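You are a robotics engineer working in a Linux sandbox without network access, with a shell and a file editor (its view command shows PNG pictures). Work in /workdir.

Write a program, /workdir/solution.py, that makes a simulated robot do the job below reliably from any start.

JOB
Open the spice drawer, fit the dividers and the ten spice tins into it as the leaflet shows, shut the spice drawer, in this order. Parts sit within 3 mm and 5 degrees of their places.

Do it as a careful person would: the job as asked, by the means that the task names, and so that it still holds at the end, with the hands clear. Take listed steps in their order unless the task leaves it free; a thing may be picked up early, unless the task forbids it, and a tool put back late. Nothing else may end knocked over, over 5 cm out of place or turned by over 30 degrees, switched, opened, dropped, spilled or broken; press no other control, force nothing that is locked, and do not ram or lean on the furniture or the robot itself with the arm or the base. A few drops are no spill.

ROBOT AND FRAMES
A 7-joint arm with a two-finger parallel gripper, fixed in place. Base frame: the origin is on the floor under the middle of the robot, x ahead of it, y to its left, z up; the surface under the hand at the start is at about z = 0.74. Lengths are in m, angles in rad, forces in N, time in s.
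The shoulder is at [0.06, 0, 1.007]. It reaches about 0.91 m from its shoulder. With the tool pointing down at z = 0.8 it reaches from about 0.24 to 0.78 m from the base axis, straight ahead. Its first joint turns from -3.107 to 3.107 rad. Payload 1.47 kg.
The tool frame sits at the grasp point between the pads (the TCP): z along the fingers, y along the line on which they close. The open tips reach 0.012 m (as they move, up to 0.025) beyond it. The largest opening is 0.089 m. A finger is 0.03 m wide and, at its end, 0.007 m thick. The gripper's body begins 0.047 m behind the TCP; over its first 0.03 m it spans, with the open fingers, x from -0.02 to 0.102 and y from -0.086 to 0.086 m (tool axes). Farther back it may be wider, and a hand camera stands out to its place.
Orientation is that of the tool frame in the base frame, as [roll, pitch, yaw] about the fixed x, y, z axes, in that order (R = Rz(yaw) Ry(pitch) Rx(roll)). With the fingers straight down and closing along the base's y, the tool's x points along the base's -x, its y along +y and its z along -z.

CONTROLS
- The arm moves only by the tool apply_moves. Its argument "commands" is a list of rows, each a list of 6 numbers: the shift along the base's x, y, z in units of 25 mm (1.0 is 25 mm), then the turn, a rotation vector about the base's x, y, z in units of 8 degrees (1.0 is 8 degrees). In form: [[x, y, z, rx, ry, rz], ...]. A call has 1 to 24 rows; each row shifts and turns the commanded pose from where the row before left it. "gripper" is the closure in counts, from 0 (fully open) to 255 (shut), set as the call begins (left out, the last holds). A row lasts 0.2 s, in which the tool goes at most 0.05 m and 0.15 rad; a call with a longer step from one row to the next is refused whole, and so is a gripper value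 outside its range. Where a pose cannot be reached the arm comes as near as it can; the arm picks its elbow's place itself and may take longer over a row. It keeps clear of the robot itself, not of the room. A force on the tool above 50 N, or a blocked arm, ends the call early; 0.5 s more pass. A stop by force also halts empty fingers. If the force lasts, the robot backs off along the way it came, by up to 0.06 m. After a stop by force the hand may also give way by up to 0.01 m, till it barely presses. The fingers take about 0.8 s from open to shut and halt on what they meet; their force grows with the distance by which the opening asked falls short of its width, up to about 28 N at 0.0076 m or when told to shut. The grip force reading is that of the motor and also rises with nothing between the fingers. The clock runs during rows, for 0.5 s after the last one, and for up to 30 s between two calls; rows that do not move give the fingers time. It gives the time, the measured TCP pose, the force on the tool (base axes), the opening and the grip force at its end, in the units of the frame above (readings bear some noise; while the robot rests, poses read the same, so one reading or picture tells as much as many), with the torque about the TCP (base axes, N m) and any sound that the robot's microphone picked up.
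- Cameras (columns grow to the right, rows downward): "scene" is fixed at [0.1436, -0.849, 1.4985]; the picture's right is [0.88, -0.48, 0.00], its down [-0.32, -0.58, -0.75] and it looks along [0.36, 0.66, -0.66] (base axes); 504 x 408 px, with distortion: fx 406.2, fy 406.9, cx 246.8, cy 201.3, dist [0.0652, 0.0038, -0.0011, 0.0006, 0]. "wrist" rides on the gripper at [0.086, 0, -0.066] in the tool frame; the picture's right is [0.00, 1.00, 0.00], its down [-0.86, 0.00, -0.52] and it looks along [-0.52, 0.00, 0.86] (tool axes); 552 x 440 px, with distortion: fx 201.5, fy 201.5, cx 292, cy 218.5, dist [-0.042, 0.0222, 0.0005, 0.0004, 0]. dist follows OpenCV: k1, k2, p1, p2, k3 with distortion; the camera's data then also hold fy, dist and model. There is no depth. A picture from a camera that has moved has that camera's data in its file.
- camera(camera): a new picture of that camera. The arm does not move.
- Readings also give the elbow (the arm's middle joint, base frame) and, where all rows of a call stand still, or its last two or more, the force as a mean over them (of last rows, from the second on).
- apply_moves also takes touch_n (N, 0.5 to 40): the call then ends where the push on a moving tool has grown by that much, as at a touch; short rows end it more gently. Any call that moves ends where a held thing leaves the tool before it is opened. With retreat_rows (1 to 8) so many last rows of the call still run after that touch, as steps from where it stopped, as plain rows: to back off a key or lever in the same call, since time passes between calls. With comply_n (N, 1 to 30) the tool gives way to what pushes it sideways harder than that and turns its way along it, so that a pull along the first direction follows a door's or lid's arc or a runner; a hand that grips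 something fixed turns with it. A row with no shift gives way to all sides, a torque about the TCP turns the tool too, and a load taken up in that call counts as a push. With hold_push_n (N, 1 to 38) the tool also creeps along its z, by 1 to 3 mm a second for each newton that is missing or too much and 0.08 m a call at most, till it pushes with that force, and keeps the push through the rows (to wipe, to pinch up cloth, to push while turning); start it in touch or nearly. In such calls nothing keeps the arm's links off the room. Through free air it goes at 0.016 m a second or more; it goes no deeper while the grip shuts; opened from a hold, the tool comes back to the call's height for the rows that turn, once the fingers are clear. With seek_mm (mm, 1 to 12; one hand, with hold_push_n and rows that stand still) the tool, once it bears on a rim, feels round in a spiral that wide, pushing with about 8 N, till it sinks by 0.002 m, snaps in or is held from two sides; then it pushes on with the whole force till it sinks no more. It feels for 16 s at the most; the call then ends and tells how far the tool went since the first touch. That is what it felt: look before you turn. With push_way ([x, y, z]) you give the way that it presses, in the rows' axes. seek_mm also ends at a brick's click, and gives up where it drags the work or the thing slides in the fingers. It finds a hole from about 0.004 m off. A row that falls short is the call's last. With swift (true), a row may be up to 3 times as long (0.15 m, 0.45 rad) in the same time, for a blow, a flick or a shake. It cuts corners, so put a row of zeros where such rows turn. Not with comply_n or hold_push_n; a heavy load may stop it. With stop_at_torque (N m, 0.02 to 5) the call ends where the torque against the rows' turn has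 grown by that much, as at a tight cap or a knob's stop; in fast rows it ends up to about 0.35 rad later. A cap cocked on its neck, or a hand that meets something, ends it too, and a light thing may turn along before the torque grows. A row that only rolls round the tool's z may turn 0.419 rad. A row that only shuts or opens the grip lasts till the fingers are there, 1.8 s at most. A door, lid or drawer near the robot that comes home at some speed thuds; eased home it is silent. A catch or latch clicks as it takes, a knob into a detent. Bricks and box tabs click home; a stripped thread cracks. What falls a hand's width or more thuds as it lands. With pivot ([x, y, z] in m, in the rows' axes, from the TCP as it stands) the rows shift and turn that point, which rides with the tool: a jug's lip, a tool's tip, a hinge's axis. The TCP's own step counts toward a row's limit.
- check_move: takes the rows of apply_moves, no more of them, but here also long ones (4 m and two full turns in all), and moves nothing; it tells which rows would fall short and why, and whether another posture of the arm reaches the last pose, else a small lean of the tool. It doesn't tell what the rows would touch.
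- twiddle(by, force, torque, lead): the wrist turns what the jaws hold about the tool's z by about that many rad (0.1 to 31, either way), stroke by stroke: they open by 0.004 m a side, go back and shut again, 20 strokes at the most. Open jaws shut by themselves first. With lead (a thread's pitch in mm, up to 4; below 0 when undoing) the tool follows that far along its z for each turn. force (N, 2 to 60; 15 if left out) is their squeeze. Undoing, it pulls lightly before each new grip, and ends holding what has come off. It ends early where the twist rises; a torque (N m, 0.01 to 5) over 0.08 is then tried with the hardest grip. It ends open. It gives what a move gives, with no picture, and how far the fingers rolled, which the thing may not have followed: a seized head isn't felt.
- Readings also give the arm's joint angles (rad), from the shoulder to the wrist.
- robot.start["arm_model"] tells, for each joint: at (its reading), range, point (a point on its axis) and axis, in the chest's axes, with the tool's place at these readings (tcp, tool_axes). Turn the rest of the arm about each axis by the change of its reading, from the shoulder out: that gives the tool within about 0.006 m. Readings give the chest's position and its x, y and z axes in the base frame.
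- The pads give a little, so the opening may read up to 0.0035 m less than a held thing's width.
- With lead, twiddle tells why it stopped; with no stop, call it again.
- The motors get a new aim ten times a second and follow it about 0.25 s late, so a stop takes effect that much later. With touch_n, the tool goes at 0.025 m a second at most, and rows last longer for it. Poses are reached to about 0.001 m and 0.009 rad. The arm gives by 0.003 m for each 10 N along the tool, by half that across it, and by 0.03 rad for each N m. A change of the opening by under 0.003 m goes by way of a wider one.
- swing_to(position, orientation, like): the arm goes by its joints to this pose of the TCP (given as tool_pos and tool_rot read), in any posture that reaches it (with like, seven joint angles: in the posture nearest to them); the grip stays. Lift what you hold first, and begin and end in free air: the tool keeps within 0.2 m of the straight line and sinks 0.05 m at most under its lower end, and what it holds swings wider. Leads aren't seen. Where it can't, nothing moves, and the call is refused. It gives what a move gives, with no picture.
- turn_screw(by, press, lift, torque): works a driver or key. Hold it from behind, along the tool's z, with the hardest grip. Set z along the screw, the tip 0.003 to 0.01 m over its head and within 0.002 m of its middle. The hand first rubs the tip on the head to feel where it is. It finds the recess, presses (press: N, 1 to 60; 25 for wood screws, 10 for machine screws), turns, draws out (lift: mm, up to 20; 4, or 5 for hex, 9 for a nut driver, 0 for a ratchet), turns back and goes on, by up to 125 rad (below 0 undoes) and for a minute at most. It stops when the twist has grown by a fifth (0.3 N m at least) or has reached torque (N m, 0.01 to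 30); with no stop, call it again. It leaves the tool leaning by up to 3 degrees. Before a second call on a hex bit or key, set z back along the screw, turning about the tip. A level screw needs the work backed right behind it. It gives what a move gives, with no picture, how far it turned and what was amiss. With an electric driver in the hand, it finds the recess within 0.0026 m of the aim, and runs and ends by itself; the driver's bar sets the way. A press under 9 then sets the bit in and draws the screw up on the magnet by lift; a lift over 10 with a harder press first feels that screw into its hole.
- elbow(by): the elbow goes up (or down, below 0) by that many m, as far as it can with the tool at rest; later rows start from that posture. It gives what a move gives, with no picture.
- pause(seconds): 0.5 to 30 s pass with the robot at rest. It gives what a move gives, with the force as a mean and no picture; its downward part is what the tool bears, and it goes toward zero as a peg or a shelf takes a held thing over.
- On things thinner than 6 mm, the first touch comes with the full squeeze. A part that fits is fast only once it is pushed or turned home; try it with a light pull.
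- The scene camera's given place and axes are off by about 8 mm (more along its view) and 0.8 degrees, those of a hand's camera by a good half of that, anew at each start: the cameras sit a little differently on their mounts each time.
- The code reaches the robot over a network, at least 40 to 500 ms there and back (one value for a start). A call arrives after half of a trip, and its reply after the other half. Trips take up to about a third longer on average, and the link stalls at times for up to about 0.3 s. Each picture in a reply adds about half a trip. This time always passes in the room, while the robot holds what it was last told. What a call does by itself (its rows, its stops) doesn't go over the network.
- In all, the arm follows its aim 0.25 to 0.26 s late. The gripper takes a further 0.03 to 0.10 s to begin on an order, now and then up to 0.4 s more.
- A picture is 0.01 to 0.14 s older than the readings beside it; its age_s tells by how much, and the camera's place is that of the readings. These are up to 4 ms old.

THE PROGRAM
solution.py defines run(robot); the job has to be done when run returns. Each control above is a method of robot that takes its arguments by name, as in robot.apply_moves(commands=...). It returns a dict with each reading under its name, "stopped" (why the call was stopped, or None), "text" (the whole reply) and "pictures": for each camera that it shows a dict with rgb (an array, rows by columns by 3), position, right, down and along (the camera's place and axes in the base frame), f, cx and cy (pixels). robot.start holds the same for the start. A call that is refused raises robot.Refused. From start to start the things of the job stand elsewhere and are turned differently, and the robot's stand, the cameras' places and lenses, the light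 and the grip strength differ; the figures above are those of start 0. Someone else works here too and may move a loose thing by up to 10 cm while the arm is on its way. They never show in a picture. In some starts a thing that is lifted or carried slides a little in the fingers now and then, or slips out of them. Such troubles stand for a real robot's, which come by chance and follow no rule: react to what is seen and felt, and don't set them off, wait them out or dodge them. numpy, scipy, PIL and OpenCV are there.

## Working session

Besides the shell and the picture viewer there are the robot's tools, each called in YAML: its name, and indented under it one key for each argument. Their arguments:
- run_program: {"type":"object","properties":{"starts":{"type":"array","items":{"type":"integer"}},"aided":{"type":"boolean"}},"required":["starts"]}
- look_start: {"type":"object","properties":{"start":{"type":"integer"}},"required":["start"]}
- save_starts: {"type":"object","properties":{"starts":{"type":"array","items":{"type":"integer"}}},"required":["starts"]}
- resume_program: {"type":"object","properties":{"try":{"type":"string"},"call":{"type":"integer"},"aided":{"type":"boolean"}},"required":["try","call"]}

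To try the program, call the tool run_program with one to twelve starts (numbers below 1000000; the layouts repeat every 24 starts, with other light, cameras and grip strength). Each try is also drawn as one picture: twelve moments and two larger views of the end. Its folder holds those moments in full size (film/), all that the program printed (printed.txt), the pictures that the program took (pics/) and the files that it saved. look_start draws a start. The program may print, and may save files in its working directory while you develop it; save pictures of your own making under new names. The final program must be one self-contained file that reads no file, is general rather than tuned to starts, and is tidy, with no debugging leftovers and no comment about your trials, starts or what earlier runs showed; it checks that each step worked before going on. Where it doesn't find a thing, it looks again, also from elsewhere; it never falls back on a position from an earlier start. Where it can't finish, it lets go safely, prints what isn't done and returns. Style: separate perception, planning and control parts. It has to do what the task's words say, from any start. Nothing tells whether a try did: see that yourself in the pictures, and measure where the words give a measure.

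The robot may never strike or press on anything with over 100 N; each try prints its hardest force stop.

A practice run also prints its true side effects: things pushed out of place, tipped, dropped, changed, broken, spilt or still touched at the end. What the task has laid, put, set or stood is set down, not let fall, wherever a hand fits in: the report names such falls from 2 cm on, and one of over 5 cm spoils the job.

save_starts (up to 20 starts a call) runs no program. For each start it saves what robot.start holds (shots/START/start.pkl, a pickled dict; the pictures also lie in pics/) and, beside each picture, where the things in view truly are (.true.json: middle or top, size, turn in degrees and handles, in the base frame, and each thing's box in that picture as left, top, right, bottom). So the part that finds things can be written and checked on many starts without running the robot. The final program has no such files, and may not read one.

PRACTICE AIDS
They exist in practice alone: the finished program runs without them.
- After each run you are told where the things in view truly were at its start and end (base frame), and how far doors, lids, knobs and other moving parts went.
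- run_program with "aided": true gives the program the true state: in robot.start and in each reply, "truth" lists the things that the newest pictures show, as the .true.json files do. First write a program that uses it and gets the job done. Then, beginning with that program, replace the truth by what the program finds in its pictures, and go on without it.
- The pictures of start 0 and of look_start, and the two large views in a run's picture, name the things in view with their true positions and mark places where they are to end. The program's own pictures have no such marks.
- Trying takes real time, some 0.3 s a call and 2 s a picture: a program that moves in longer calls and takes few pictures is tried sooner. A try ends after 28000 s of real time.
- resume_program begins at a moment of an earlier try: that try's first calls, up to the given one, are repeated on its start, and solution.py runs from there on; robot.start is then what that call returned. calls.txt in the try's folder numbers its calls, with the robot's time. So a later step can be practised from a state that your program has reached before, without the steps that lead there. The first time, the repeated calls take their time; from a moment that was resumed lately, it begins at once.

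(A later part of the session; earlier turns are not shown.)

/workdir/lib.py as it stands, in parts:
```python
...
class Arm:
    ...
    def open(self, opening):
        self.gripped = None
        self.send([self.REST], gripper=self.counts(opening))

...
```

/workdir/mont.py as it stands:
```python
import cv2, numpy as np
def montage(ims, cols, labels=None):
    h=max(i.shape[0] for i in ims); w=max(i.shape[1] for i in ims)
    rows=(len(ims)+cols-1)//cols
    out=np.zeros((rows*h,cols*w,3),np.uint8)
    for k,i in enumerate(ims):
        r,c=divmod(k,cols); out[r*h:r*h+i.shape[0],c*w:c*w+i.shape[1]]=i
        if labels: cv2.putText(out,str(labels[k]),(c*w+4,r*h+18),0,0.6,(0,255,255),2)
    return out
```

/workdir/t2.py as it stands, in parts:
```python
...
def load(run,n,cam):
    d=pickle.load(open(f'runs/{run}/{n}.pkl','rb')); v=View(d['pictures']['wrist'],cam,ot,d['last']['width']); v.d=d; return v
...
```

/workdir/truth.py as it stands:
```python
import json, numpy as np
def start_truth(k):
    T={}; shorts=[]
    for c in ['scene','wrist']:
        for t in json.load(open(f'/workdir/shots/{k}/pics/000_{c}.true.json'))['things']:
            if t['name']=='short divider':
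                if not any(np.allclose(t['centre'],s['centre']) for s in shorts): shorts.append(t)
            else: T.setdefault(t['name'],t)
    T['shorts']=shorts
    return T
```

```bash
cd /workdir && cat src/b_see.py
```

```text
# ======================================================================================
# Perception: pictures
# ======================================================================================

class Camera:
    """A camera's error on its mount: a shift and a turn in its own axes."""

    def __init__(self):
        self.error = np.zeros(6)


class View:
    """One picture. A wrist picture also knows the tool's pose and where the hand blocks the sight."""

    def __init__(self, picture, camera, on_tool=None, opening=0.0):
        self.rgb = np.asarray(picture["rgb"], np.float32)
        self.camera = camera
        self.given = Pose(np.array(picture["position"], float),
                          Rotation.from_matrix(np.column_stack(
                              [picture[k] for k in ("right", "down", "along")])).as_matrix())
        self.focal = np.array([picture["f"], picture.get("fy", picture["f"])], float)
        self.centre = np.array([picture["cx"], picture["cy"]], float)
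        self.dist = np.array(picture.get("dist", np.zeros(5)), float)
        self.tool = None if on_tool is None else self.given @ on_tool.inverse()
        self.usable = np.zeros(self.rgb.shape[:2], np.uint8)
        self.usable[3:-3, 3:-3] = 1
        if self.tool is not None:
            self.mask_hand(opening)

    def mask_hand(self, opening):
        hand = np.zeros_like(self.usable)
        for solid in finger_solids(self.tool, opening):
            outline = cv2.convexHull(self.project(solid.corners()).astype(np.float32))
            cv2.fillConvexPoly(hand, np.round(outline).astype(np.int32), 1)
        hand[int(self.project(self.tool.world(BODY_RIM))[1]):] = 1
        margin = 7 if self.camera.error.any() else 21
        self.usable[cv2.dilate(hand, np.ones((margin, margin), np.uint8)) > 0] = 0

    def mixed(self, matrix):
        """The same view with its colour channels mixed."""
        other = copy(self)
        other.rgb = self.rgb @ matrix.astype(np.float32)
        return other

    def pose(self, error=None):
        return self.given.nudged(self.camera.error if error is None else error)

    @property
    def eye(self):
        return self.pose().p

    def project(self, points, error=None):
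        q = self.pose(error).local(points)
        x, y = np.moveaxis(q[..., :2] / np.maximum(q[..., 2:], 1e-3), -1, 0)
        r2 = np.minimum(x * x + y * y, 5.0)
        k1, k2, p1, p2, k3 = self.dist
        radial = 1 + r2 * (k1 + r2 * (k2 + r2 * k3))
        bent = np.stack([x * radial + 2 * p1 * x * y + p2 * (r2 + 2 * x * x),
                         y * radial + 2 * p2 * x * y + p1 * (r2 + 2 * y * y)], -1)
        return np.clip(bent * self.focal + self.centre, -1e4, 1e4)

    def sees(self, points, solids=()):
        """Which of these points are in the picture and hidden neither by the hand nor by the solids."""
        points = np.asarray(points, float)
        flat, eye = points.reshape(-1, 3), self.eye
        pixels = np.clip(np.round(self.project(flat)).astype(int), 0, np.array(self.usable.shape[::-1]) - 1)
        seen = (self.usable[pixels[:, 1], pixels[:, 0]] > 0) & (self.pose().local(flat)[:, 2] > 0.01)
        for solid in solids:
            seen[seen] = ~solid.hides(eye, flat[seen])
        return seen.reshape(points.shape[:-1])

    def pick(self, pixels):
        pixels = np.asarray(pixels, np.float32)
        grid = pixels.reshape(-1, pixels.shape[-2], 2)
        values = cv2.remap(self.rgb, grid, None, cv2.INTER_CUBIC, borderMode=cv2.BORDER_REPLICATE)
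        return values.reshape(pixels.shape[:-1] + (3,))

    def colours(self, points):
        return self.pick(self.project(points))


class Plane:
    """A grid on the xy plane of a frame, onto which pictures are rectified."""

    def __init__(self, frame, x_range, y_range, step):
        self.frame, self.step = frame, step
        x, y = np.meshgrid(np.arange(*x_range, step), np.arange(*y_range, step))
        self.points = frame.world(np.stack([x, y, np.zeros_like(x)], -1))

    def edge_field(self, view, solids=(), faint=0.02):
        """Edge directions as doubled angles (complex, of size 0 to 1), and where the view sees the plane."""
        seen = view.sees(self.points, solids)
        image = np.log(cv2.GaussianBlur(np.maximum(view.colours(self.points), 0), (0, 0), 0.8) + 25)
        slope = (cv2.Sobel(image, -1, 1, 0) + 1j * cv2.Sobel(image, -1, 0, 1)) / 8
        directions = (slope ** 2).sum(-1) / ((np.abs(slope) ** 2).sum(-1) + faint ** 2)
        return directions * seen, seen

    def stamp(self, offsets, weights):
        """A correlation kernel with these weights at these xy offsets."""
        half = int(np.abs(offsets).max() / self.step) + 2
        kernel = np.zeros((2 * half + 1,) * 2, np.asarray(weights).dtype)
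        columns, rows = (np.round(offsets[:, :2] / self.step).astype(int) + half).T
        np.add.at(kernel, (rows, columns), weights)
        return kernel / len(offsets)

    def mean_over(self, image, offsets):
        """At each grid point, the mean of the image over a pattern of offsets."""
        return correlate(image, self.stamp(offsets, np.ones(len(offsets))))

    def agreement(self, directions, offsets, normals):
        """At each grid point, how well the edges there follow an outline with these normal angles."""
        kernel = self.stamp(offsets, np.exp(2j * normals))
        return correlate(directions.real, kernel.real) + correlate(directions.imag, kernel.imag)

    def best_pose(self, yaws, score_turned):
        """The frame on the floor, and its score, at which a pattern turned by R scores best."""
        best = (None, -np.inf)
        for yaw in yaws:
            score = score_turned(turn((yaw - self.frame.yaw) * Z))
            if score.max() > best[1]:
                best = (Pose.upright(*self.points.reshape(-1, 3)[score.argmax()][:2], 0, yaw), float(score.max()))
        return best

    def peaks(self, score, apart, least):
        """Local maxima as (score, point), the best first."""
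        tops = (score == ndimage.maximum_filter(score, int(2 * apart / self.step) + 1)) & (score > least)
        return sorted(zip(score[tops], self.points[tops]), key=lambda peak: -peak[0])


def correlate(image, kernel):
    return cv2.filter2D(image.astype(np.float32), -1, kernel.astype(np.float32), borderType=cv2.BORDER_CONSTANT)


def circle(radius, count=48):
    angles = np.arange(count) * 2 * np.pi / count
    return radius * np.column_stack([np.cos(angles), np.sin(angles), 0 * angles]), angles


def disc(radius):
    return np.vstack([circle(radius * share, count)[0] for share, count in ((0.35, 8), (0.7, 16), (1, 24))])


# ======================================================================================
# Perception: fitting models to edges
# ======================================================================================

def lines(segments, step):
    """Points along segments, each with its segment's direction."""
    points, tangents = [], []
    for start, end in np.asarray(segments, float):
        count = max(2, int(np.linalg.norm(end - start) / step + 0.01))
        points.append(start + np.outer((np.arange(count) + 0.5) / count, end - start))
        tangents.append(np.tile(unit(end - start), (count, 1)))
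    return np.vstack(points), np.vstack(tangents)


def find_edges(view, pixels, normals, reach):
    """For each pixel, the offset along its normal of the best edge within reach, and whether there is one."""
    offsets = np.arange(-reach - 1, reach + 1.01, 0.25)
    along = normals[:, None, ::-1] * (-1, 1)
    ladder = pixels[:, None] + offsets[None, :, None] * normals[:, None]
    profile = np.mean([view.pick(ladder + k * along) for k in (-1.2, 0, 1.2)], 0)
    slope = 4 * np.linalg.norm(ndimage.gaussian_filter1d(profile, 2.5, axis=1, order=1, mode="nearest"), axis=2)
    before, here, after = slope[:, 2:-4], slope[:, 3:-3], slope[:, 4:-2]
    merit = np.where((here >= before) & (here > after), np.sqrt(here), 0) * np.exp(-0.5 * (offsets[3:-3] / reach) ** 2)
    best = np.arange(len(pixels)), merit.argmax(1)
    a, b, c = before[best], here[best], after[best]
    found = (merit[best] > 0) & (b > 1.5 + 0.02 * np.abs(profile).mean((1, 2)))
    return offsets[3:-3][best[1]] + 0.25 * np.clip(0.5 * (a - c) / (a - 2 * b + c - 1e-9), -1, 1), found


@dataclass
class Fit:
    values: np.ndarray
    support: float      # share of the model's visible outline that lies on an edge
    count: int          # visible points on the outline


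def fit_edges(views, outline, start, spread, reaches, solids=lambda values, view: (), camera=None):
    """Adjust a model's values, within about their spread, till its outline lies on the views' edges.

    outline(values, view) gives points and tangents; solids(values, view) gives what may hide them.
    With a camera, that camera's error on its mount is adjusted along with the values.
    """
    size = len(start)
    x, prior, spread = np.array(start, float), np.array(start, float), np.array(spread, float)
    if camera is not None:
        x, prior, spread = np.r_[x, camera.error], np.r_[prior, np.zeros(6)], np.r_[spread, [0.004] * 3, [0.008] * 3]
    marks, count = [], 0

    def misses(x):
        error = None if camera is None else x[size:]
        return np.concatenate([((view.project(outline(x[:size], view)[0][index], error) - edge) * normal).sum(1)
                               for view, index, edge, normal in marks])

    for reach in reaches:
        marks, count = [], 0
        for view in views:
            points, tangents = outline(x[:size], view)
            pixels = view.project(points)
            along = view.project(points + 1e-3 * tangents) - pixels
            index = np.flatnonzero(view.sees(points, solids(x[:size], view)) & (np.linalg.norm(along, axis=1) > 0.05))
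            if len(index):
                normals = unit(along[index])[:, ::-1] * (-1, 1)
                offsets, found = find_edges(view, pixels[index], normals, reach)
                marks.append((view, index[found], (pixels[index] + offsets[:, None] * normals)[found], normals[found]))
                count += len(index)
        if sum(len(mark[1]) for mark in marks) < 2 * len(x):
            return Fit(x[:size], 0.0, count)
        miss = misses(x)
        slopes = np.column_stack([(misses(x + 1e-4 * step) - miss) / 1e-4 for step in np.eye(len(x))])
        step = np.zeros(len(x))
        for _ in range(8):
            weighted = slopes.T / (1 + ((miss + slopes @ step) / max(0.25 * reach, 0.4)) ** 2)
            step = -np.linalg.solve(weighted @ slopes + np.diag(spread ** -2), weighted @ miss + (x - prior) / spread ** 2)
        x = x + step
        if camera is not None:
            camera.error = x[size:]
    return Fit(x[:size], float((np.abs(misses(x)) < 0.9).sum() / count), count)


def fit_pose(views, guess, outline, spread, reaches, solids=(), own_solid=None):
    """Fit a rigid thing. outline(eye) is in its own frame; spread covers its shift and turn, 0 meaning held fixed."""
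    free = np.flatnonzero(spread)
    shapes = {view: outline(guess.local(view.eye)) for view in views}

    def pose(values):
        return guess.nudged(np.bincount(free, values, 6))

    def placed(values, view):
        at, (points, tangents) = pose(values), shapes[view]
        return at.world(points), tangents @ at.R.T

    def hiding(values, view):
        return [*solids, own_solid(pose(values))] if own_solid else solids

    fit = fit_edges(views, placed, np.zeros(len(free)), np.asarray(spread)[free], reaches, hiding)
    return pose(fit.values), fit


def fit_held(view, guess, outline, own_solid=None):
    """Where a part sits in the fingers now: it may have slid along them or swung about the closing axis."""
    fits = [fit_pose([view], guess.shifted(slid * view.tool.R[:, 2]), outline, (0.003, 0.001, 0.004, 0.004, 0.03, 0.004),
                     (6, 4, 3, 2), own_solid=own_solid) for slid in (0, 0.004, 0.008, 0.012)]
    return max(zip(fits, (0.03, 0, 0, 0)), key=lambda pair: pair[0][1].support + pair[1])[0]


def rod_outline(start, end, radius, eye):
    """The two lines along which a round rod is seen against its background."""
    start, end = np.array(start, float), np.array(end, float)
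    axis = unit(end - start)
    towards = (eye - start) - axis * (axis @ (eye - start))
    cosine = min(radius / (np.linalg.norm(towards) + 1e-9), 1.0)
    sides = [radius * (cosine * unit(towards) + s * np.sqrt(1 - cosine ** 2) * np.cross(axis, unit(towards))) for s in (-1, 1)]
    return [(start + side, end + side) for side in sides]


def rectangle(x_range, half_width, z):
    corners = [(x_range[0], -half_width, z), (x_range[0], half_width, z), (x_range[1], half_width, z), (x_range[1], -half_width, z)]
    return [(corners[k - 1], corners[k]) for k in range(4)]


# ======================================================================================
# Perception: the cabinet and its drawer
# ======================================================================================

def search_cabinet(views, near=None):
    """Find the cabinet's dark top, anywhere within reach or near a guess. Gives its frame and a score up to 1."""
    middle, half_depth = np.mean(CABINET_X), np.ptp(CABINET_X) / 2
    if near is None:
        plane = Plane(Pose.upright(0, 0, CABINET_TOP), (-1.1, 1.2), (-1.15, 1.15), 0.007)
        yaws = np.radians(np.arange(0, 180, 3))
    else:
        plane = Plane(Pose.upright(*near.world((middle, 0, CABINET_TOP))), (-0.34, 0.34), (-0.34, 0.34), 0.004)
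        yaws = near.yaw + np.radians(np.arange(-9, 9.1, 1.5))
    directions, dark, sightings = 0j, 0.0, 1e-6
    for view in views:
        edges, seen = plane.edge_field(view)
        directions, sightings = directions + edges, sightings + seen
        dark += seen & (view.colours(plane.points).mean(-1) < 0.62 * np.percentile(view.rgb.mean(-1), 75))
    directions, dark = ndimage.gaussian_filter(directions / sightings, 1.0) * 1.3, dark / sightings
    distance = np.hypot(plane.points[..., 0], plane.points[..., 1])
    rim, tangents = lines(rectangle((-half_depth, half_depth), CABINET_HALF, 0), plane.step)
    inside = np.array(list(product(np.linspace(-0.85, 0.85, 9) * half_depth, np.linspace(-0.9, 0.9, 17) * CABINET_HALF, [0])))

    def score_turned(R):
        along = tangents @ R.T
        rimmed = plane.agreement(directions, rim @ R.T, np.arctan2(along[:, 1], along[:, 0]) + np.pi / 2)
        return rimmed * plane.mean_over(dark, inside @ R.T) * ((distance > 0.45) & (distance < 1.0))

    top, score = plane.best_pose(yaws, score_turned)
    away = top.yaw if heading(top.yaw) @ top.p > 0 else top.yaw + np.pi
    return Pose.upright(*(top.p - middle * heading(away)), away), score


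def furniture_outline(slide, eye):
    """Clear edges of the cabinet and of the drawer, in the cabinet's frame."""
    fixed = rectangle(CABINET_X, CABINET_HALF, CABINET_TOP)
    fixed.append(rectangle(CABINET_X, PANEL_HALF, CABINET_TOP - BOARD)[1])
    eye = eye + slide * X
    moving = rod_outline((0, 0.012 - HANDLE_HALF, HANDLE_Z), (0, HANDLE_HALF - 0.012, HANDLE_Z), HANDLE_RADIUS, eye)
    for s in (-1, 1):
        moving += rod_outline((0.01, s * HANDLE_HALF, HANDLE_Z), (PANEL_X[0] - 0.006, s * HANDLE_HALF, HANDLE_Z), HANDLE_RADIUS, eye)
    if slide > TRAVEL / 2:
        moving += rectangle(PANEL_X, PANEL_HALF, PANEL_Z[1])
        for x, half in ((TRAY_X[1], TRAY_HALF), (TRAY_X[1] + BACK_WALL, TRAY_HALF + SIDE_WALL)):
            moving += [edge for k, edge in enumerate(rectangle((TRAY_X[0], x), half, TRAY_TOP)) if k != 1]
    return np.array(fixed), np.array(moving) - slide * X


def furniture_edges(cabinet, slide, view):
    points, tangents = lines(np.vstack(furniture_outline(slide, cabinet.local(view.eye))), 0.005)
    return cabinet.world(points), tangents @ cabinet.R.T


def furniture_hiders(cabinet, slide):
    case, _, *drawer = furniture_solids(cabinet, slide)
    return [case, *drawer[:5], drawer[6]]


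def calibrate(shut_views, open_views, cabinet, slide, reaches, solids=()):
    """Fit the cabinet's frame, the drawer's slide and the wrist camera's mount to views from several sides."""
    def state(values, view):
        return Pose.upright(values[0], values[1], 0, values[2]), values[3] if view in open_views else 0.0

    views = [*shut_views, *open_views]
    fit = fit_edges(views, lambda values, view: furniture_edges(*state(values, view), view),
                    [*cabinet.p[:2], cabinet.yaw, slide], [0.02, 0.02, 0.05, 0.01], reaches,
                    lambda values, view: [*furniture_hiders(*state(values, view)), *solids], views[0].camera)
    return state(fit.values, None)[0], fit.values[3], fit


def measure_slide(view, cabinet, slide, solids=(), reaches=(5, 3, 2)):
    """How far the drawer stands out, given a guess within a few millimetres."""
    def outline(values, view):
        points, tangents = lines(furniture_outline(slide, cabinet.local(view.eye))[1], 0.005)
        across = np.abs(tangents[:, 1]) > 0.9
        return cabinet.world(points[across] + (slide - values[0]) * X), tangents[across] @ cabinet.R.T

    fit = fit_edges([view], outline, [slide], [0.01], reaches,
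                    lambda values, view: [*furniture_hiders(cabinet, values[0]), *solids])
    return fit.values[0], fit


def table_colour(views, cabinet, slide):
    plane = Plane(cabinet.at_height(TABLE_Z), (TABLE_X[0] + 0.03, 0.15), (TABLE_Y[0] + 0.03, TABLE_Y[1] - 0.03), 0.01)
    solids = furniture_solids(cabinet, slide)
    return np.median(np.vstack([view.colours(plane.points)[view.sees(plane.points, solids)] for view in views]), 0)


# ======================================================================================
# Perception: tins
# ======================================================================================

def colour_miss(colour, name):
    """How unlike a tin's lid a relative colour is; shade and a white sheen count for little."""
    colour, lid = np.asarray(colour, float), np.array(TIN_COLOURS[name])
    basis = np.column_stack([0.16 * lid, 0.07 * np.array(TIN_COLOURS["salt"])])
    covariance = basis @ basis.T + 0.03 ** 2 * np.eye(3)
    miss = colour - lid
    return np.sqrt(np.einsum("...i,ij,...j", miss, np.linalg.inv(covariance), miss))


def lid_colour(views, top, white, solids=()):
    points = top + disc(0.75 * TIN_RADIUS)
    samples = np.vstack([view.colours(points)[view.sees(points, solids)] for view in views])
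    return np.median(samples, 0) / white if len(samples) > 8 else np.full(3, 9.0)


def search_lids(views, plane, solids):
    """Round outlines of a lid's size on a plane, as (score, middle)."""
    rim, angles = circle(TIN_RADIUS - 0.0005, 72)
    total, weight = 0.0, 0.0
    for view in views:
        directions, seen = plane.edge_field(view, solids, 0.012)
        sight = view.eye - plane.points
        sharpness = np.abs(sight[..., 2]) / (sight ** 2).sum(-1) ** 1.5
        sharpness *= plane.mean_over(seen, rim) > 0.6
        total += sharpness * plane.agreement(directions, rim, angles)
        weight += sharpness * plane.mean_over(seen, rim)
    return plane.peaks(total / (weight + 0.2), 0.02, 0.45)[:30]


def tin_outline(eye):
    """What the eye sees of a tin's two rims and of its sides, in the tin's frame."""
    rim, angles = circle(TIN_RADIUS - 0.0005)
    tangents = np.column_stack([-np.sin(angles), np.cos(angles), 0 * angles])
    facing = rim @ eye > 1.5 * TIN_RADIUS ** 2
    parts = []
    for end in (TIN_HEIGHT / 2 - 0.0004, 0.0004 - TIN_HEIGHT / 2):
        shown = facing | (eye[2] / end > 1)
        parts.append((rim[shown] + end * Z, tangents[shown]))
    if facing.any():
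        seam = TIN_HEIGHT / 2 - LID_HEIGHT
        parts.append(lines(rod_outline((0, 0, 0.004 - TIN_HEIGHT / 2), (0, 0, seam - 0.003), BODY_RADIUS, eye)
                           + rod_outline((0, 0, seam + 0.001), (0, 0, TIN_HEIGHT / 2 - 0.002), TIN_RADIUS - 0.0002, eye), 0.003))
    return tuple(np.vstack(part) for part in zip(*parts))


def locate_tins(views, plane, names, white, solids):
    """The poses of those named tins whose lids lie on the plane."""
    tins, costs = [], []
    for score, top in search_lids(views, plane, solids):
        near = sorted((view for view in views if view.sees(top[None], solids)[0]), key=lambda view: np.linalg.norm(view.eye - top))[:2]
        if near:
            others = [tin_solid(other) for other in tins if np.linalg.norm(other.p - top) < 0.15]
            pose, fit = fit_pose(near, Pose.upright(*(top - TIN_HEIGHT / 2 * Z)), tin_outline, (0.004, 0.004, 0, 0, 0, 0),
                                 (4, 3, 2), solids + others)
            if fit.support > 0.5 and score + fit.support > 1.25 and all(np.linalg.norm(pose.p - other.p) > 0.042 for other in tins):
                colour = lid_colour(near, pose.p + TIN_HEIGHT / 2 * Z, white, solids)
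                tins.append(pose)
                costs.append([colour_miss(colour, name) + 4 * max(1.6 - score - fit.support, 0) for name in TIN_COLOURS])
    if not tins:
        return {}
    costs, all_names = np.array(costs), list(TIN_COLOURS)
    return {all_names[j]: tins[i] for i, j in zip(*linear_sum_assignment(np.minimum(costs, 8)))
            if costs[i, j] < 6.5 and all_names[j] in names}


# ======================================================================================
# Perception: dividers and their rack
# ======================================================================================

def woodiness(colours, white):
    """From 0 to 1, how much each colour looks like a divider's."""
    red, green, blue = np.moveaxis(np.maximum(colours, 1) / white, -1, 0)
    return (np.clip((0.82 - blue / red) / 0.15, 0, 1) * np.clip((blue / red - 0.22) / 0.1, 0, 1)
            * np.clip((0.17 - np.abs(green / red - 0.8)) / 0.06, 0, 1) * np.clip((red - 0.25) / 0.15, 0, 1))


def search_rack(view, plane, filled, yaws, white, solids):
    """Find the rack by the dividers in its filled slots (slot: length). Gives its frame and a score up to 1."""
    upper, lower = (plane.points + (z - plane.frame.p[2]) * Z for z in (RACK_FLOOR + HIGH - 0.001, RACK_TOP + 0.004))
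    wood = np.minimum(*(woodiness(view.colours(points), white) * view.sees(points, solids) for points in (upper, lower)))

    def pattern(slots, start, end, aside):
        return lines([((s * (length / 2 * start[0] + start[1]), (slot - 2) * RACK_PITCH + y, 0),
                       (s * (length / 2 * end[0] + end[1]), (slot - 2) * RACK_PITCH + y, 0))
                      for slot, length in slots.items() for s in (-1, 1) for y in aside], plane.step)[0]

    next_slots = {min(filled) - 1: SHORT, max(filled) + 1: SHORT}
    patterns = [(1.0, pattern(filled, (0, 0), (1, 0), (-0.0015, 0.0015))), (-0.4, pattern(filled, (0, 0), (1, 0), (-0.013, 0.013))),
                (-0.4, pattern(filled, (1, 0.002), (1, 0.022), (0,))), (-0.4, pattern(next_slots, (0, 0), (1, 0), (0,)))]
    return plane.best_pose(yaws, lambda R: sum(weight * plane.mean_over(wood, offsets @ R.T) for weight, offsets in patterns))


def wood_view(view, white):
    """The view with wood made to stand out, and shadows played down."""
    red, _, blue = np.eye(3) * white.mean() / white
    return view.mixed(np.column_stack([1.5 * (red - blue), np.full(3, 0.07), np.zeros(3)]))


def divider_outline(length, eye):
    """A divider's outer edges as the eye sees them, and the near lips of the notches on top of the long one."""
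    x, y, z = length / 2, THICK / 2, HIGH / 2
    notches = [(k - 1.5) * GUIDE_PITCH for k in range(4)] if length == LONG else []
    stops = [-x, *(at + s * NOTCH / 2 for at in notches for s in (-1, 1)), x]
    along = [((a + 0.001, s * y, z), (b - 0.001, s * y, z)) for a, b in zip(stops[::2], stops[1::2]) for s in (-1, 1)]
    upright = [((e * x, s * y, 0.002 - z), (e * x, s * y, z - 0.002)) for e in (-1, 1) for s in (-1, 1)]
    lips = [(at + np.sign(eye[0] - at) * NOTCH / 2, z) for at in notches]
    ends = [(e * x, -z if e * eye[0] > x else z) for e in (-1, 1)]
    across = [((at, -0.5 * y, level), (at, 0.5 * y, level)) for at, level in lips + ends]
    return tuple(np.vstack(part) for part in zip(lines(along, 0.005), lines(upright, 0.005), lines(across, 0.0003)))


def fit_standing_divider(views, guess, length, solids):
    """Fit an upright divider whose height is known and whose place is known to a few millimetres."""
    fits = [fit_pose(views, guess.shifted(along * guess.R[:, 0]), partial(divider_outline, length), (0.004, 0.003, 0, 0, 0, 0.03),
                     (6, 4, 3, 2), solids, partial(divider_solid, length=length)) for along in (0, -0.006, 0.006)]
    return max(fits, key=lambda pair: pair[1].support)


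def rack_outline(eye):
    """The ends and top edges of the rack's ribs, and the rim of its base."""
    edges = [edge for slot in range(5) for s in (-1, 1) for edge in np.array(
        rectangle((-RACK_HALF[0], RACK_HALF[0]), 0.0027, RACK_TOP)) + ((slot - 2) * RACK_PITCH + s * (RIB_PAIR / 2 - 0.0027)) * Y]
    return lines(edges + rectangle((-RACK_HALF[0], RACK_HALF[0]), RACK_HALF[1], RACK_FLOOR), 0.004)


def search_bare_rack(view, plane, yaws, white, solids):
    """Find the rack as a black patch of its size. Gives its frame and a score up to 1."""
    points = plane.points + (RACK_FLOOR + 0.003 - plane.frame.p[2]) * Z
    black = ((view.colours(points) / white).mean(-1) < 0.6) & view.sees(points, solids)
    inside = np.array(list(product(np.linspace(-1, 1, 23) * RACK_HALF[0], np.linspace(-1, 1, 43) * RACK_HALF[1], [0])))
    around = np.vstack([lines(rectangle((-RACK_HALF[0] - d, RACK_HALF[0] + d), RACK_HALF[1] + d, 0), plane.step)[0]
                        for d in (0.003, 0.007, 0.011)])
    return plane.best_pose(yaws, lambda R: plane.mean_over(black, inside @ R.T) - plane.mean_over(black, around @ R.T))


def locate_rack(view, plane, yaws, filled, white, solids):
    """The rack's frame, by its dividers if it holds any, and a score up to 1."""
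    spread, reaches = (0.004, 0.004, 0, 0, 0, 0.03), (5, 3, 2, 2)
    if not filled:
        rough, score = search_bare_rack(view, plane, yaws, white, solids)
        return fit_pose([view], rough, rack_outline, spread, reaches, solids)[0], score

    def outline(eye):
        slots = [(rack_slot(Pose.upright(0, 0), slot).p, length) for slot, length in filled.items()]
        parts = [(divider_outline(length, eye - at), at) for at, length in slots]
        return np.vstack([points + at for (points, _), at in parts]), np.vstack([tangents for (_, tangents), _ in parts])

    rough, score = search_rack(view, plane, filled, yaws, white, solids)
    return fit_pose([wood_view(view, white)], rough, outline, spread, reaches, solids)[0], score


# ======================================================================================
# Perception: the leaflet
# ======================================================================================

def read_plan(view, cabinet, white):
    """The tins' names from the leaflet's view from above, back row first and left to right, or None."""
    plane = Plane(leaflet_frame(cabinet), (-0.12, 0.36), (-0.24, 0.09), 0.001)
    directions, _ = plane.edge_field(view, faint=0.015)
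    grid = np.array([((column - 2) * PLAN_PITCH, (row - 0.5) * PLAN_PITCH, 0) for row in range(2) for column in range(5)])
    best = (-1.0, None, None)
    for scale in np.arange(0.7, 1.41, 0.035):
        rim, angles = circle(0.37 * PLAN_PITCH * scale)
        roundness = cv2.GaussianBlur(plane.agreement(directions, rim, angles), (0, 0), 1.0)
        for skew in np.radians(np.arange(-8, 8.1, 2)):
            spots = scale * grid @ turn(skew * Z).T
            score = plane.mean_over(roundness, spots)
            if score.max() > best[0]:
                best = (score.max(), plane.points.reshape(-1, 3)[score.argmax()] + spots @ plane.frame.R.T, scale)
    score, spots, scale = best
    patch = disc(0.22 * PLAN_PITCH * scale) @ plane.frame.R.T
    colours = np.array([np.median(view.colours(spot + patch), 0) for spot in spots]) / white
    colours *= np.mean(list(TIN_COLOURS.values())) / colours.mean()
    names = list(TIN_COLOURS)
    costs = np.column_stack([colour_miss(colours, name) for name in names])
    rows, columns = linear_sum_assignment(costs)
    clear = score > 0.3 and costs[rows, columns].max() < 6 and view.sees(spots).all()
    return [names[k] for k in columns] if clear else None
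```

```bash
cd /workdir && cat src/c_plan.py; cat dev.py; ls runs/007_start8 runs/007_start8/pics | head -80
```

```text
# ======================================================================================
# Planning: what is known of the table
# ======================================================================================

@dataclass
class World:
    cabinet: Pose = None
    slide: float = 0.0
    white: np.ndarray = None                        # the table's colour in the wrist camera
    tins: dict = field(default_factory=dict)        # name: pose
    rack: Pose = None
    racked: dict = field(default_factory=lambda: {0: SHORT, 1: SHORT, 2: SHORT, 3: SHORT, 4: LONG})
    fitted: set = field(default_factory=set)        # indices into divider_places

    @property
    def drawer(self):
        return drawer_frame(self.cabinet, self.slide)

    def rack_solids(self):
        if self.rack is None:
            return []
        return [rack_solid(self.rack)] + [divider_solid(rack_slot(self.rack, slot), length) for slot, length in self.racked.items()]

    def fitted_solids(self):
        return [divider_solid(*place) for k, place in enumerate(divider_places(self.drawer)) if k in self.fitted]

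    def tin_solids(self, without=()):
        return [tin_solid(pose) for name, pose in self.tins.items() if name not in without]

    def hiders(self, without=()):
        """What may stand between a camera and a part."""
        return furniture_hiders(self.cabinet, self.slide) + self.fitted_solids() + self.tin_solids(without)

    def obstacles(self, without=()):
        return (furniture_solids(self.cabinet, self.slide) + surroundings(self.cabinet) + self.rack_solids()
                + self.fitted_solids() + self.tin_solids(without))

    def in_tray(self, name):
        x, y, z = self.drawer.local(self.tins[name].p)
        return TRAY_X[0] < x < TRAY_X[1] and abs(y) < TRAY_HALF and z > TRAY_FLOOR + TIN_RADIUS

    def move_drawer(self, slide):
        shift = (self.slide - slide) * self.cabinet.R[:, 0]
        self.tins = {name: pose.shifted(shift) if self.in_tray(name) else pose for name, pose in self.tins.items()}
        self.slide = slide

    def opened(self):
        return replace(self, slide=TRAVEL)


def surroundings(cabinet):
    """Room for the leaflet, and for whatever stands beyond the table's ends."""
    spans = [((LEAFLET_FOOT - 0.03, LEAFLET_Y[0], TABLE_Z), (TABLE_X[1], LEAFLET_Y[1], 0.86)),
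             ((LEAFLET_FOOT + 0.04, LEAFLET_Y[0], TABLE_Z), (TABLE_X[1], LEAFLET_Y[1], 1.02))]
    spans += [((TABLE_X[0], s * 0.72, TABLE_Z), (TABLE_X[1], s * 0.9, 0.95)) for s in (-1, 1)]
    return [Box.between(cabinet, np.array(low), np.array(high)) for low, high in spans]


class HeightMap:
    """How high things stand around the robot, each widened by a margin."""
    STEP, HALF = 0.002, 1.1

    def __init__(self, solids, margin):
        self.heights = np.full((int(2 * self.HALF / self.STEP),) * 2, TABLE_Z, np.float32)
        for points in sorted((solid.surface(0.1) for solid in solids), key=lambda points: points[:, 2].max()):
            widened = (points[:, None] + circle(margin, 12)[0]).reshape(-1, 3)
            cv2.fillConvexPoly(self.heights, cv2.convexHull(self.cells(widened)), float(points[:, 2].max()))

    def cells(self, points):
        return np.clip(np.round((points[..., :2] + self.HALF) / self.STEP), 0, len(self.heights) - 1).astype(np.int32)

    def headroom(self, points):
        """The least height of these points over what stands beneath them."""
        cells = self.cells(points)
        return float((points[..., 2] - self.heights[cells[..., 1], cells[..., 0]]).min())


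# ======================================================================================
# Planning: reach and ways
# ======================================================================================

def wrist_joints(tool):
    """Where the arm's last axis begins, and the joint before it when that is nearest to the shoulder."""
    axis = tool.R[:, 2]
    root = tool.p - WRIST_TO_TCP * axis
    inward = SHOULDER - root
    return root, root + WRIST_OFFSET * unit(inward - axis * (inward @ axis))


def within_reach(tool):
    return np.linalg.norm(wrist_joints(tool)[1] - SHOULDER) < UPPER_ARM + FOREARM - 0.011


def drawn_in(tool):
    """The pose, moved towards the robot as far as its reach demands."""
    while not within_reach(tool) and np.linalg.norm((tool.p - SHOULDER)[:2]) > 0.3:
        tool = tool.shifted(-0.003 * heading(bearing(tool.p)))
    return tool


@lru_cache(maxsize=None)
def hand_points(opening):
    return np.vstack([solid.surface(0.007) for solid in hand_solids(Pose(np.zeros(3), np.eye(3)), opening)])


def arm_points(tool, opening):
    """Points on the hand, and on the underside of the wrist and the forearm."""
    root, joint = wrist_joints(tool)
    spine = lines([(tool.world((0, 0, -0.17)), root), (root, joint), (joint, (joint + SHOULDER) / 2)], 0.025)[0]
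    under = np.vstack([circle(0.055 * np.cos(a), 12)[0] - 0.055 * np.sin(a) * Z for a in (0, 0.7, 1.3)])
    return np.vstack([tool.world(hand_points(round(opening, 3))), (spine[:, None] + under).reshape(-1, 3)])


def hand_angles(tool):
    """The yaw along which the hand's camera faces, and the hand's lean as a rotation vector."""
    axis = np.cross(-Z, tool.R[:, 2])
    lean = unit(axis) * np.arctan2(np.linalg.norm(axis), -tool.R[2, 2])
    facing = -(turn(-lean) @ tool.R)[:, 0]
    return np.arctan2(facing[1], facing[0]), lean


def twist(tool):
    """About what the arm's last joint reads; it is 0 where the camera faces the shoulder."""
    return wrap(bearing(tool.p) - hand_angles(tool)[0] - np.pi)


def way_between(start, goal, stride):
    """Poses from start to goal, turning the way that keeps the last joint within its range."""
    (yaw, lean), (_, last_lean) = hand_angles(start), hand_angles(goal)
    swing = wrap(bearing(goal.p) - bearing(start.p)) - (twist(goal) - twist(start))
    count = max(1, np.linalg.norm(goal.p - start.p) / stride, (abs(swing) + np.linalg.norm(last_lean - lean)) / 0.14)
    shares = np.linspace(0, 1, int(np.ceil(count)) + 1)[1:]
    return [Pose(start.p + s * (goal.p - start.p), turn(lean + s * (last_lean - lean)) @ hand_pose(start.p, yaw + s * swing).R)
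            for s in shares]


def plan_route(start, goal, opening, obstacles, load=np.zeros((0, 3))):
    """Up, across and down, no higher than the hand and its load (points in the tool's frame) need."""
    level = max(start.p[2], goal.p[2])
    if np.linalg.norm((goal.p - start.p)[:2]) > 0.012 or np.linalg.norm(turn_vector(goal.R @ start.R.T)) > 0.1:
        heights = HeightMap(obstacles, 0.018)
        across = [start.at_height(level), *way_between(start.at_height(level), goal.at_height(level), 0.015)]
        room = min(heights.headroom(np.vstack([arm_points(tool, opening), tool.world(load)])) for tool in across)
        level += max(0.0, 0.012 - room)
    return [drawn_in(tool) for tool in (start.at_height(level), goal.at_height(level), goal)]


def viewpoint(point, yaw):
    """The hand at a point, leant outward and drawn in if it is out of reach."""
    tools = [hand_pose(point, yaw, lean) for lean in (0, 0.15, 0.3)]
    return next(filter(within_reach, tools), drawn_in(tools[-1]))


# ======================================================================================
# Planning: grasps and places
# ======================================================================================

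TIN_OPENING, TIN_RELEASE, DIVIDER_OPENING, DIVIDER_RELEASE, HANDLE_OPENING = 0.064, 0.054, 0.028, 0.018, 0.036
CELL_GRIP, TABLE_GRIP, DIVIDER_GRIP = 0.0125, 0.024, 0.016   # how far the fingertips reach below a part's top
HOVER = 0.06


def first_clear(candidates, opening, obstacles):
    """The first of these tool poses that can be reached from above, with ample room if possible."""
    candidates = [tool for tool in candidates
                  if abs(twist(tool)) < 1.9 and within_reach(tool) and within_reach(tool.shifted(0.03 * Z))]
    for margin in (0.012, 0.006, 0.003) if candidates else ():
        heights = HeightMap(obstacles, margin)
        for tool in candidates:
            if heights.headroom(arm_points(tool, opening)) > min(margin, 0.008):
                return tool
    return None


def pinch(top, yaw, lean, depth, width, roll=0.0):
    """The tool whose pads close on a part to a depth below a point on its top, leant about the closing axis."""
    tool = hand_pose(top, yaw, lean, yaw + np.pi).nudged((0, 0, 0, roll, 0, 0))
    return tool.shifted(-depth / 2 * Z - (tip_reach(width) - depth / 2) * tool.R[:, 2])


def yaws_about(point):
    """Yaws for the hand, those that twist the wrist least first."""
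    return [bearing(point) + np.pi + angle for angle in sorted(np.radians(np.arange(-105, 106, 7.5)), key=abs)]


def upright_tin_grasp(world, name, depth):
    top = world.tins[name].p + TIN_HEIGHT / 2 * Z
    return first_clear([pinch(top, yaw, 0, depth, 2 * TIN_RADIUS) for yaw in yaws_about(top)], TIN_OPENING, world.obstacles([name]))


def any_tin_grasp(world, name):
    """A grasp for moving a tin about the table, leant no more than it takes to reach it."""
    top, obstacles = world.tins[name].p + TIN_HEIGHT / 2 * Z, world.obstacles([name])
    postures = product(np.radians([0, 10, -10, 20, -20, 30, -30, 37, 44, 51, 58]), np.radians([0, 7, -7, 13, -13]))
    for lean, roll in sorted(postures, key=lambda pair: abs(pair[0]) + 3.5 * abs(pair[1])):
        grasp = first_clear([pinch(top, yaw, lean, depth, 2 * TIN_RADIUS, roll) for depth in (TABLE_GRIP, CELL_GRIP)
                             for yaw in yaws_about(top)], TIN_OPENING, obstacles)
        if grasp is not None:
            return grasp
    return None


def handle_grasp(world):
    """From above and in front, so that the hand stays clear of the cabinet's top."""
    tool = hand_pose(world.drawer.world((0, 0, HANDLE_Z)), world.cabinet.yaw - np.pi / 2, 0.45, world.cabinet.yaw)
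    return tool.shifted(-0.008 * tool.R[:, 2])


def drawer_sweep(cabinet):
    """The room that the drawer, and the fingers on its handle, pass through."""
    spans = [((PANEL_X[0] - TRAVEL, -PANEL_HALF, TABLE_Z), (PANEL_X[1], PANEL_HALF, PANEL_Z[1])),
             ((-TRAVEL - HANDLE_RADIUS, -HANDLE_HALF - HANDLE_RADIUS, TABLE_Z), (0, HANDLE_HALF + HANDLE_RADIUS, PANEL_Z[1])),
             ((-TRAVEL - 0.075, -0.025, TABLE_Z), (0, 0.025, PANEL_Z[1]))]
    return [Box.between(cabinet, np.array(low), np.array(high)) for low, high in spans]


def blocks_drawer(cabinet, points, margin=0.007):
    return min(box.distance(points).min() for box in drawer_sweep(cabinet)) < margin


def tins_to_move(world):
    """The tins that block the drawer or that an upright hand cannot take beside the open drawer, nearest first."""
    names = [name for name, pose in world.tins.items()
             if blocks_drawer(world.cabinet, tin_solid(pose).surface()) or upright_tin_grasp(world.opened(), name, CELL_GRIP) is None]
    return sorted(names, key=lambda name: np.linalg.norm(world.tins[name].p - SHOULDER))


def parking_places(world, name):
    """Free places for a tin within easy reach: roomy ones first, and among them the near ones."""
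    spots = Plane(world.cabinet.at_height(TABLE_Z + TIN_HEIGHT / 2), (TABLE_X[0] + 0.045, 0.2),
                  (TABLE_Y[0] + 0.055, TABLE_Y[1] - 0.055), 0.01).points.reshape(-1, 3)
    fixed = np.min([solid.distance(spots) for solid in drawer_sweep(world.cabinet) + world.opened().obstacles(world.tins)], 0)
    loose = np.min([np.ones(len(spots))] + [solid.distance(spots) for solid in world.tin_solids([name])], 0)
    room = np.minimum(fixed, loose)
    reach = np.linalg.norm((spots - SHOULDER)[:, :2], axis=1)
    cost = np.linalg.norm(spots - world.tins[name].p, axis=1) + 40 * np.maximum(0.05 - room, 0)
    usable = np.flatnonzero((room > 0.036) & (reach < 0.675) & (reach > 0.33))
    return [Pose.upright(*spots[k]) for k in usable[np.argsort(cost[usable])]]


def plan_parking(world, name, held):
    """The tool pose at which to set a held tin down on the table; held is the tin in the tool's frame."""
    obstacles = world.obstacles([name])
    for place in parking_places(world, name)[:60]:
        tool = first_clear([Pose.upright(*place.p, yaw) @ held.inverse() for yaw in yaws_about(place.p)], TIN_RELEASE, obstacles)
        if tool is not None and upright_tin_grasp(replace(world.opened(), tins={**world.tins, name: place}), name, CELL_GRIP):
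            return tool
    return None


def divider_grasp(pose, length, obstacles):
    """From above. A short divider is taken by its half away from the camera, as the long one will cross its middle."""
    offsets = (0, GUIDE_PITCH) if length == LONG else (0.031, 0.024, 0.036)
    yaws = sorted((pose.yaw, pose.yaw + np.pi), key=lambda yaw: abs(twist(hand_pose(pose.p, yaw))))
    for lean in np.radians([0, 7, 14]):
        grasp = first_clear([pinch(pose.p + HIGH / 2 * Z + offset * heading(yaw), yaw, lean, DIVIDER_GRIP, THICK)
                             for yaw in yaws for offset in offsets], DIVIDER_OPENING, obstacles)
        if grasp is not None:
            return grasp
    return None


def racked_grasp(world, slot):
    others = replace(world, racked={k: length for k, length in world.racked.items() if k != slot})
    return divider_grasp(rack_slot(world.rack, slot), world.racked[slot], others.obstacles())


def rack_grasp(rack):
    """The tool on the pair of ribs in the rack's middle."""
    yaw = min((rack.yaw, rack.yaw + np.pi), key=lambda yaw: abs(twist(hand_pose(rack.p, yaw))))
    return pinch(rack.p + (RACK_TOP - rack.p[2]) * Z, yaw, 0, 0.008, RIB_PAIR)


def plan_rack_place(world):
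    """The nearest place at which the rack clears the drawer and leaves every divider within grasp, or None."""
    moves = product(np.arange(-8, 9) / 100, np.arange(-6, 15) / 100, np.radians([0, 12, -12, 24, -24]))
    shape = world.rack.local(np.vstack([solid.surface(0.012) for solid in world.rack_solids()]))
    staying = surroundings(world.cabinet) + world.tin_solids()
    for x, y, yaw in sorted(moves, key=lambda move: np.hypot(*move[:2]) + 0.1 * abs(move[2])):
        place, slack = world.rack @ Pose.upright(x, y, 0, yaw), 0.006 if any((x, y, yaw)) else 0.0
        points = place.world(shape)
        if blocks_drawer(world.cabinet, points, 0.005 + 1.5 * slack):
            continue
        if slack and (world.cabinet.local(points[points[:, 2] < RACK_FLOOR])[:, 0].min() < TABLE_X[0] + 0.01
                      or min(solid.distance(points).min() for solid in staying) < 0.01):
            continue
        if all(racked_grasp(replace(world.opened(), rack=place @ Pose.upright(0, np.sign(slot - 2) * slack), tins={}), slot)
               for slot in (4, 0, 3, 1)):
            return place
    return None
import pickle, json, time, glob
from lib import *
from truth import start_truth
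from mont import montage
np.set_printoptions(suppress=True,precision=2,linewidth=200)
def tool_of(r): return Pose(np.array(r['tool_pos']),Rotation.from_euler('xyz',r['tool_rot']).as_matrix())
def on_tool_of(s): return tool_of(s).inverse()@View(s['pictures']['wrist'],Camera()).given
def true_cab(T):
    d=T['spice drawer']; h=np.array(d['handles'][0])-np.array(d['axis'])*d['now']; return Pose.upright(h[0],h[1],0,np.arctan2(-d['axis'][1],-d['axis'][0]))
def bgr(v,scale=1): return cv2.resize(np.ascontiguousarray(np.clip(v.rgb,0,255).astype(np.uint8)[:,:,::-1]),None,fx=scale,fy=scale,interpolation=cv2.INTER_CUBIC)
def dots(im,v,P,scale=1,col=(0,255,0),solids=None):
    if solids is not None: P=P[v.sees(P,solids)]
    for u in (v.project(P)+.5)*scale-.5:
        if abs(u).max()<5000: cv2.circle(im,(int(round(u[0])),int(round(u[1]))),0,col,-1)
    return im
runs/007_start8:
calls.txt
dev.txt
film
film.png
pics
printed.txt
rec.pkl
solution.py

runs/007_start8/pics:
000_scene.json
000_scene.png
000_wrist.json
000_wrist.png
005_wrist.json
005_wrist.png
008_wrist.json
008_wrist.png
010_wrist.json
010_wrist.png
013_wrist.json
013_wrist.png
016_wrist.json
016_wrist.png
018_wrist.json
018_wrist.png
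021_wrist.json
021_wrist.png
024_wrist.json
024_wrist.png
034_wrist.json
034_wrist.png
037_wrist.json
037_wrist.png
050_wrist.json
050_wrist.png
063_wrist.json
063_wrist.png
075_wrist.json
075_wrist.png
089_wrist.json
089_wrist.png
101_wrist.json
101_wrist.png
103_wrist.json
103_wrist.png
105_wrist.json
105_wrist.png
108_wrist.json
108_wrist.png
119_wrist.json
119_wrist.png
122_wrist.json
122_wrist.png
124_wrist.json
124_wrist.png
138_wrist.json
138_wrist.png
141_wrist.json
141_wrist.png
143_wrist.json
143_wrist.png
145_wrist.json
145_wrist.png
152_wrist.json
152_wrist.png
159_wrist.json
159_wrist.png
161_wrist.json
161_wrist.png
168_wrist.json
168_wrist.png
175_wrist.json
175_wrist.png
181_wrist.json
181_wrist.png
187_wrist.json
187_wrist.png
199_wrist.json
```

```bash
cd /workdir && cat > rec.py <<'EOF'
from dev import *
def load_rec(run):
    out=[]
    with open(f'runs/{run}/rec.pkl','rb') as f:
        while True:
            try: n,k,r=pickle.load(f)
            except EOFError: break
            if r.get('pictures'):
                r['pictures']={c:{**p,'rgb':cv2.imdecode(p['rgb'],1)} for c,p in r['pictures'].items()}
            out.append((n,k,r))
    return out
EOF
cat > t20.py <<'EOF'
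from rec import *
R=load_rec('007_start8')
print(len(R))
for i in (126,128,129,137,142,144,148,153,229):
    n,k,r=R[i]
    print(i,n,r.get('tool_pos'),r.get('text','')[:400].replace('\n',' | ') if i in (126,142) else '')
    for t in r.get('truth',[]):
        if 'divider' in t['name'] or 'drawer' in t['name']:
            if t['centre'][1]<0.2: print('   ',{k:v for k,v in t.items() if k not in('box',)})
ims=[]
for i in (129,137,144,155):
    p=R[i][2]['pictures']['wrist']; ims.append(cv2.resize(p['rgb'][:,:,::-1],None,fx=1.6,fy=1.6,interpolation=cv2.INTER_CUBIC))
cv2.imwrite('m1.png',np.vstack([np.hstack(ims[:2]),np.hstack(ims[2:])]))
EOF
python t20.py
```

```text
231
126 apply_moves [0.556, -0.0186, 0.8095] time: 279.1 | tool_pos: [0.556, -0.0186, 0.8095] | tool_rot: [-3.133, -0.014, -1.569] | wrist_force: [0.1, 0.6, 0.0] | wrist_torque: [-0.02, -0.02, -0.05] | width: 0.0057 | gripper_force: 19.2 | joint angles: [-0.56, 0.363, 0.541, 2.129, -0.305, 0.712, 1.752] | elbow: [0.1993, -0.0557, 1.2641] | joints allow a turn about the tool's z of: [1.396, -5.236] | chest position: [0.0002, -0.0, 1.007] | chest axes: [[1.0, 0.0, 
    {'name': 'spice drawer', 'centre': [0.523, -0.02, 0.781], 'handles': [[0.431, -0.02, 0.798]], 'moves': 'slides', 'axis': [-1.0, 0.0, 0.0], 'now': 0.1748, 'shut_open': [0.0, 0.175]}
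    {'name': 'long divider', 'centre': [0.556, -0.02, 0.782], 'size': [0.313, 0.006, 0.04], 'yaw': -90.0, 'tilt': 0, 'foot_top_z': [0.762, 0.802]}
128 apply_moves [0.5553, -0.0186, 0.8802] 
    {'name': 'spice drawer', 'centre': [0.523, -0.02, 0.781], 'handles': [[0.431, -0.02, 0.798]], 'moves': 'slides', 'axis': [-1.0, 0.0, 0.0], 'now': 0.1748, 'shut_open': [0.0, 0.175]}
    {'name': 'long divider', 'centre': [0.556, -0.02, 0.782], 'size': [0.313, 0.006, 0.04], 'yaw': -90.0, 'tilt': 0, 'foot_top_z': [0.762, 0.802]}
129 camera None 
    {'name': 'spice drawer', 'centre': [0.523, -0.02, 0.781], 'handles': [[0.431, -0.02, 0.798]], 'moves': 'slides', 'axis': [-1.0, 0.0, 0.0], 'now': 0.1748, 'shut_open': [0.0, 0.175]}
    {'name': 'long divider', 'centre': [0.556, -0.02, 0.782], 'size': [0.313, 0.006, 0.04], 'yaw': -90.0, 'tilt': 0, 'foot_top_z': [0.762, 0.802]}
137 camera None 
    {'name': 'spice drawer', 'centre': [0.523, -0.02, 0.781], 'handles': [[0.431, -0.02, 0.798]], 'moves': 'slides', 'axis': [-1.0, 0.0, 0.0], 'now': 0.1748, 'shut_open': [0.0, 0.175]}
    {'name': 'long divider', 'centre': [0.556, -0.02, 0.782], 'size': [0.313, 0.006, 0.04], 'yaw': -90.0, 'tilt': 0, 'foot_top_z': [0.762, 0.802]}
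    {'name': 'short divider', 'centre': [0.555, 0.077, 0.865], 'size': [0.121, 0.006, 0.04], 'yaw': 0.0, 'tilt': 0, 'foot_top_z': [0.845, 0.885]}
142 apply_moves [0.5248, 0.077, 0.855] time: 305.2 | tool_pos: [0.5248, 0.077, 0.855] | tool_rot: [3.138, 0.016, 0.003] | wrist_force: [2.3, 0.8, -0.1] | wrist_torque: [0.03, -0.06, -0.02] | width: 0.0059 | gripper_force: 19.2 | joint angles: [-0.752, 0.279, 0.948, 2.171, -0.304, 0.845, 0.384] | elbow: [0.1688, -0.0413, 1.2807] | joints allow a turn about the tool's z of: [2.793, -4.014] | chest position: [0.0002, -0.0, 1.007] | chest axes: [[1.0, 0.0, 0.0]
    {'name': 'spice drawer', 'centre': [0.523, -0.02, 0.781], 'handles': [[0.431, -0.02, 0.798]], 'moves': 'slides', 'axis': [-1.0, 0.0, 0.0], 'now': 0.175, 'shut_open': [0.0, 0.175]}
    {'name': 'long divider', 'centre': [0.556, -0.02, 0.782], 'size': [0.313, 0.006, 0.04], 'yaw': -90.0, 'tilt': 0, 'foot_top_z': [0.762, 0.802]}
    {'name': 'short divider', 'centre': [0.556, 0.077, 0.825], 'size': [0.121, 0.006, 0.04], 'yaw': 0.0, 'tilt': 1, 'foot_top_z': [0.804, 0.846]}
144 camera None 
    {'name': 'spice drawer', 'centre': [0.523, -0.02, 0.781], 'handles': [[0.431, -0.02, 0.798]], 'moves': 'slides', 'axis': [-1.0, 0.0, 0.0], 'now': 0.175, 'shut_open': [0.0, 0.175]}
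    {'name': 'long divider', 'centre': [0.556, -0.02, 0.782], 'size': [0.313, 0.006, 0.04], 'yaw': -90.0, 'tilt': 0, 'foot_top_z': [0.762, 0.802]}
    {'name': 'short divider', 'centre': [0.554, 0.077, 0.834], 'size': [0.121, 0.006, 0.04], 'yaw': 0.0, 'tilt': 1, 'foot_top_z': [0.813, 0.856]}
148 apply_moves [0.5224, 0.077, 0.8558] 
    {'name': 'spice drawer', 'centre': [0.523, -0.02, 0.781], 'handles': [[0.431, -0.02, 0.798]], 'moves': 'slides', 'axis': [-1.0, 0.0, 0.0], 'now': 0.175, 'shut_open': [0.0, 0.175]}
    {'name': 'long divider', 'centre': [0.556, -0.02, 0.782], 'size': [0.313, 0.006, 0.04], 'yaw': -90.0, 'tilt': 0, 'foot_top_z': [0.762, 0.802]}
    {'name': 'short divider', 'centre': [0.553, 0.077, 0.825], 'size': [0.121, 0.006, 0.04], 'yaw': 0.0, 'tilt': 3, 'foot_top_z': [0.802, 0.849]}
153 apply_moves [0.5237, 0.0767, 0.8543] 
    {'name': 'spice drawer', 'centre': [0.523, -0.02, 0.781], 'handles': [[0.431, -0.02, 0.798]], 'moves': 'slides', 'axis': [-1.0, 0.0, 0.0], 'now': 0.1746, 'shut_open': [0.0, 0.175]}
    {'name': 'long divider', 'centre': [0.557, -0.02, 0.782], 'size': [0.313, 0.006, 0.04], 'yaw': -90.0, 'tilt': 0, 'foot_top_z': [0.762, 0.802]}
    {'name': 'short divider', 'centre': [0.554, 0.077, 0.824], 'size': [0.121, 0.006, 0.04], 'yaw': 0.0, 'tilt': 5, 'foot_top_z': [0.799, 0.848]}
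229 apply_moves [0.5224, 0.0786, 0.8494] 
    {'name': 'spice drawer', 'centre': [0.526, -0.02, 0.781], 'handles': [[0.434, -0.02, 0.798]], 'moves': 'slides', 'axis': [-1.0, 0.0, 0.0], 'now': 0.1716, 'shut_open': [0.0, 0.175]}
    {'name': 'long divider', 'centre': [0.559, -0.019, 0.782], 'size': [0.313, 0.006, 0.04], 'yaw': -90.0, 'tilt': 0, 'foot_top_z': [0.762, 0.802]}
    {'name': 'short divider', 'centre': [0.554, 0.076, 0.822], 'size': [0.121, 0.006, 0.04], 'yaw': 0.0, 'tilt': 10, 'foot_top_z': [0.796, 0.849]}
```

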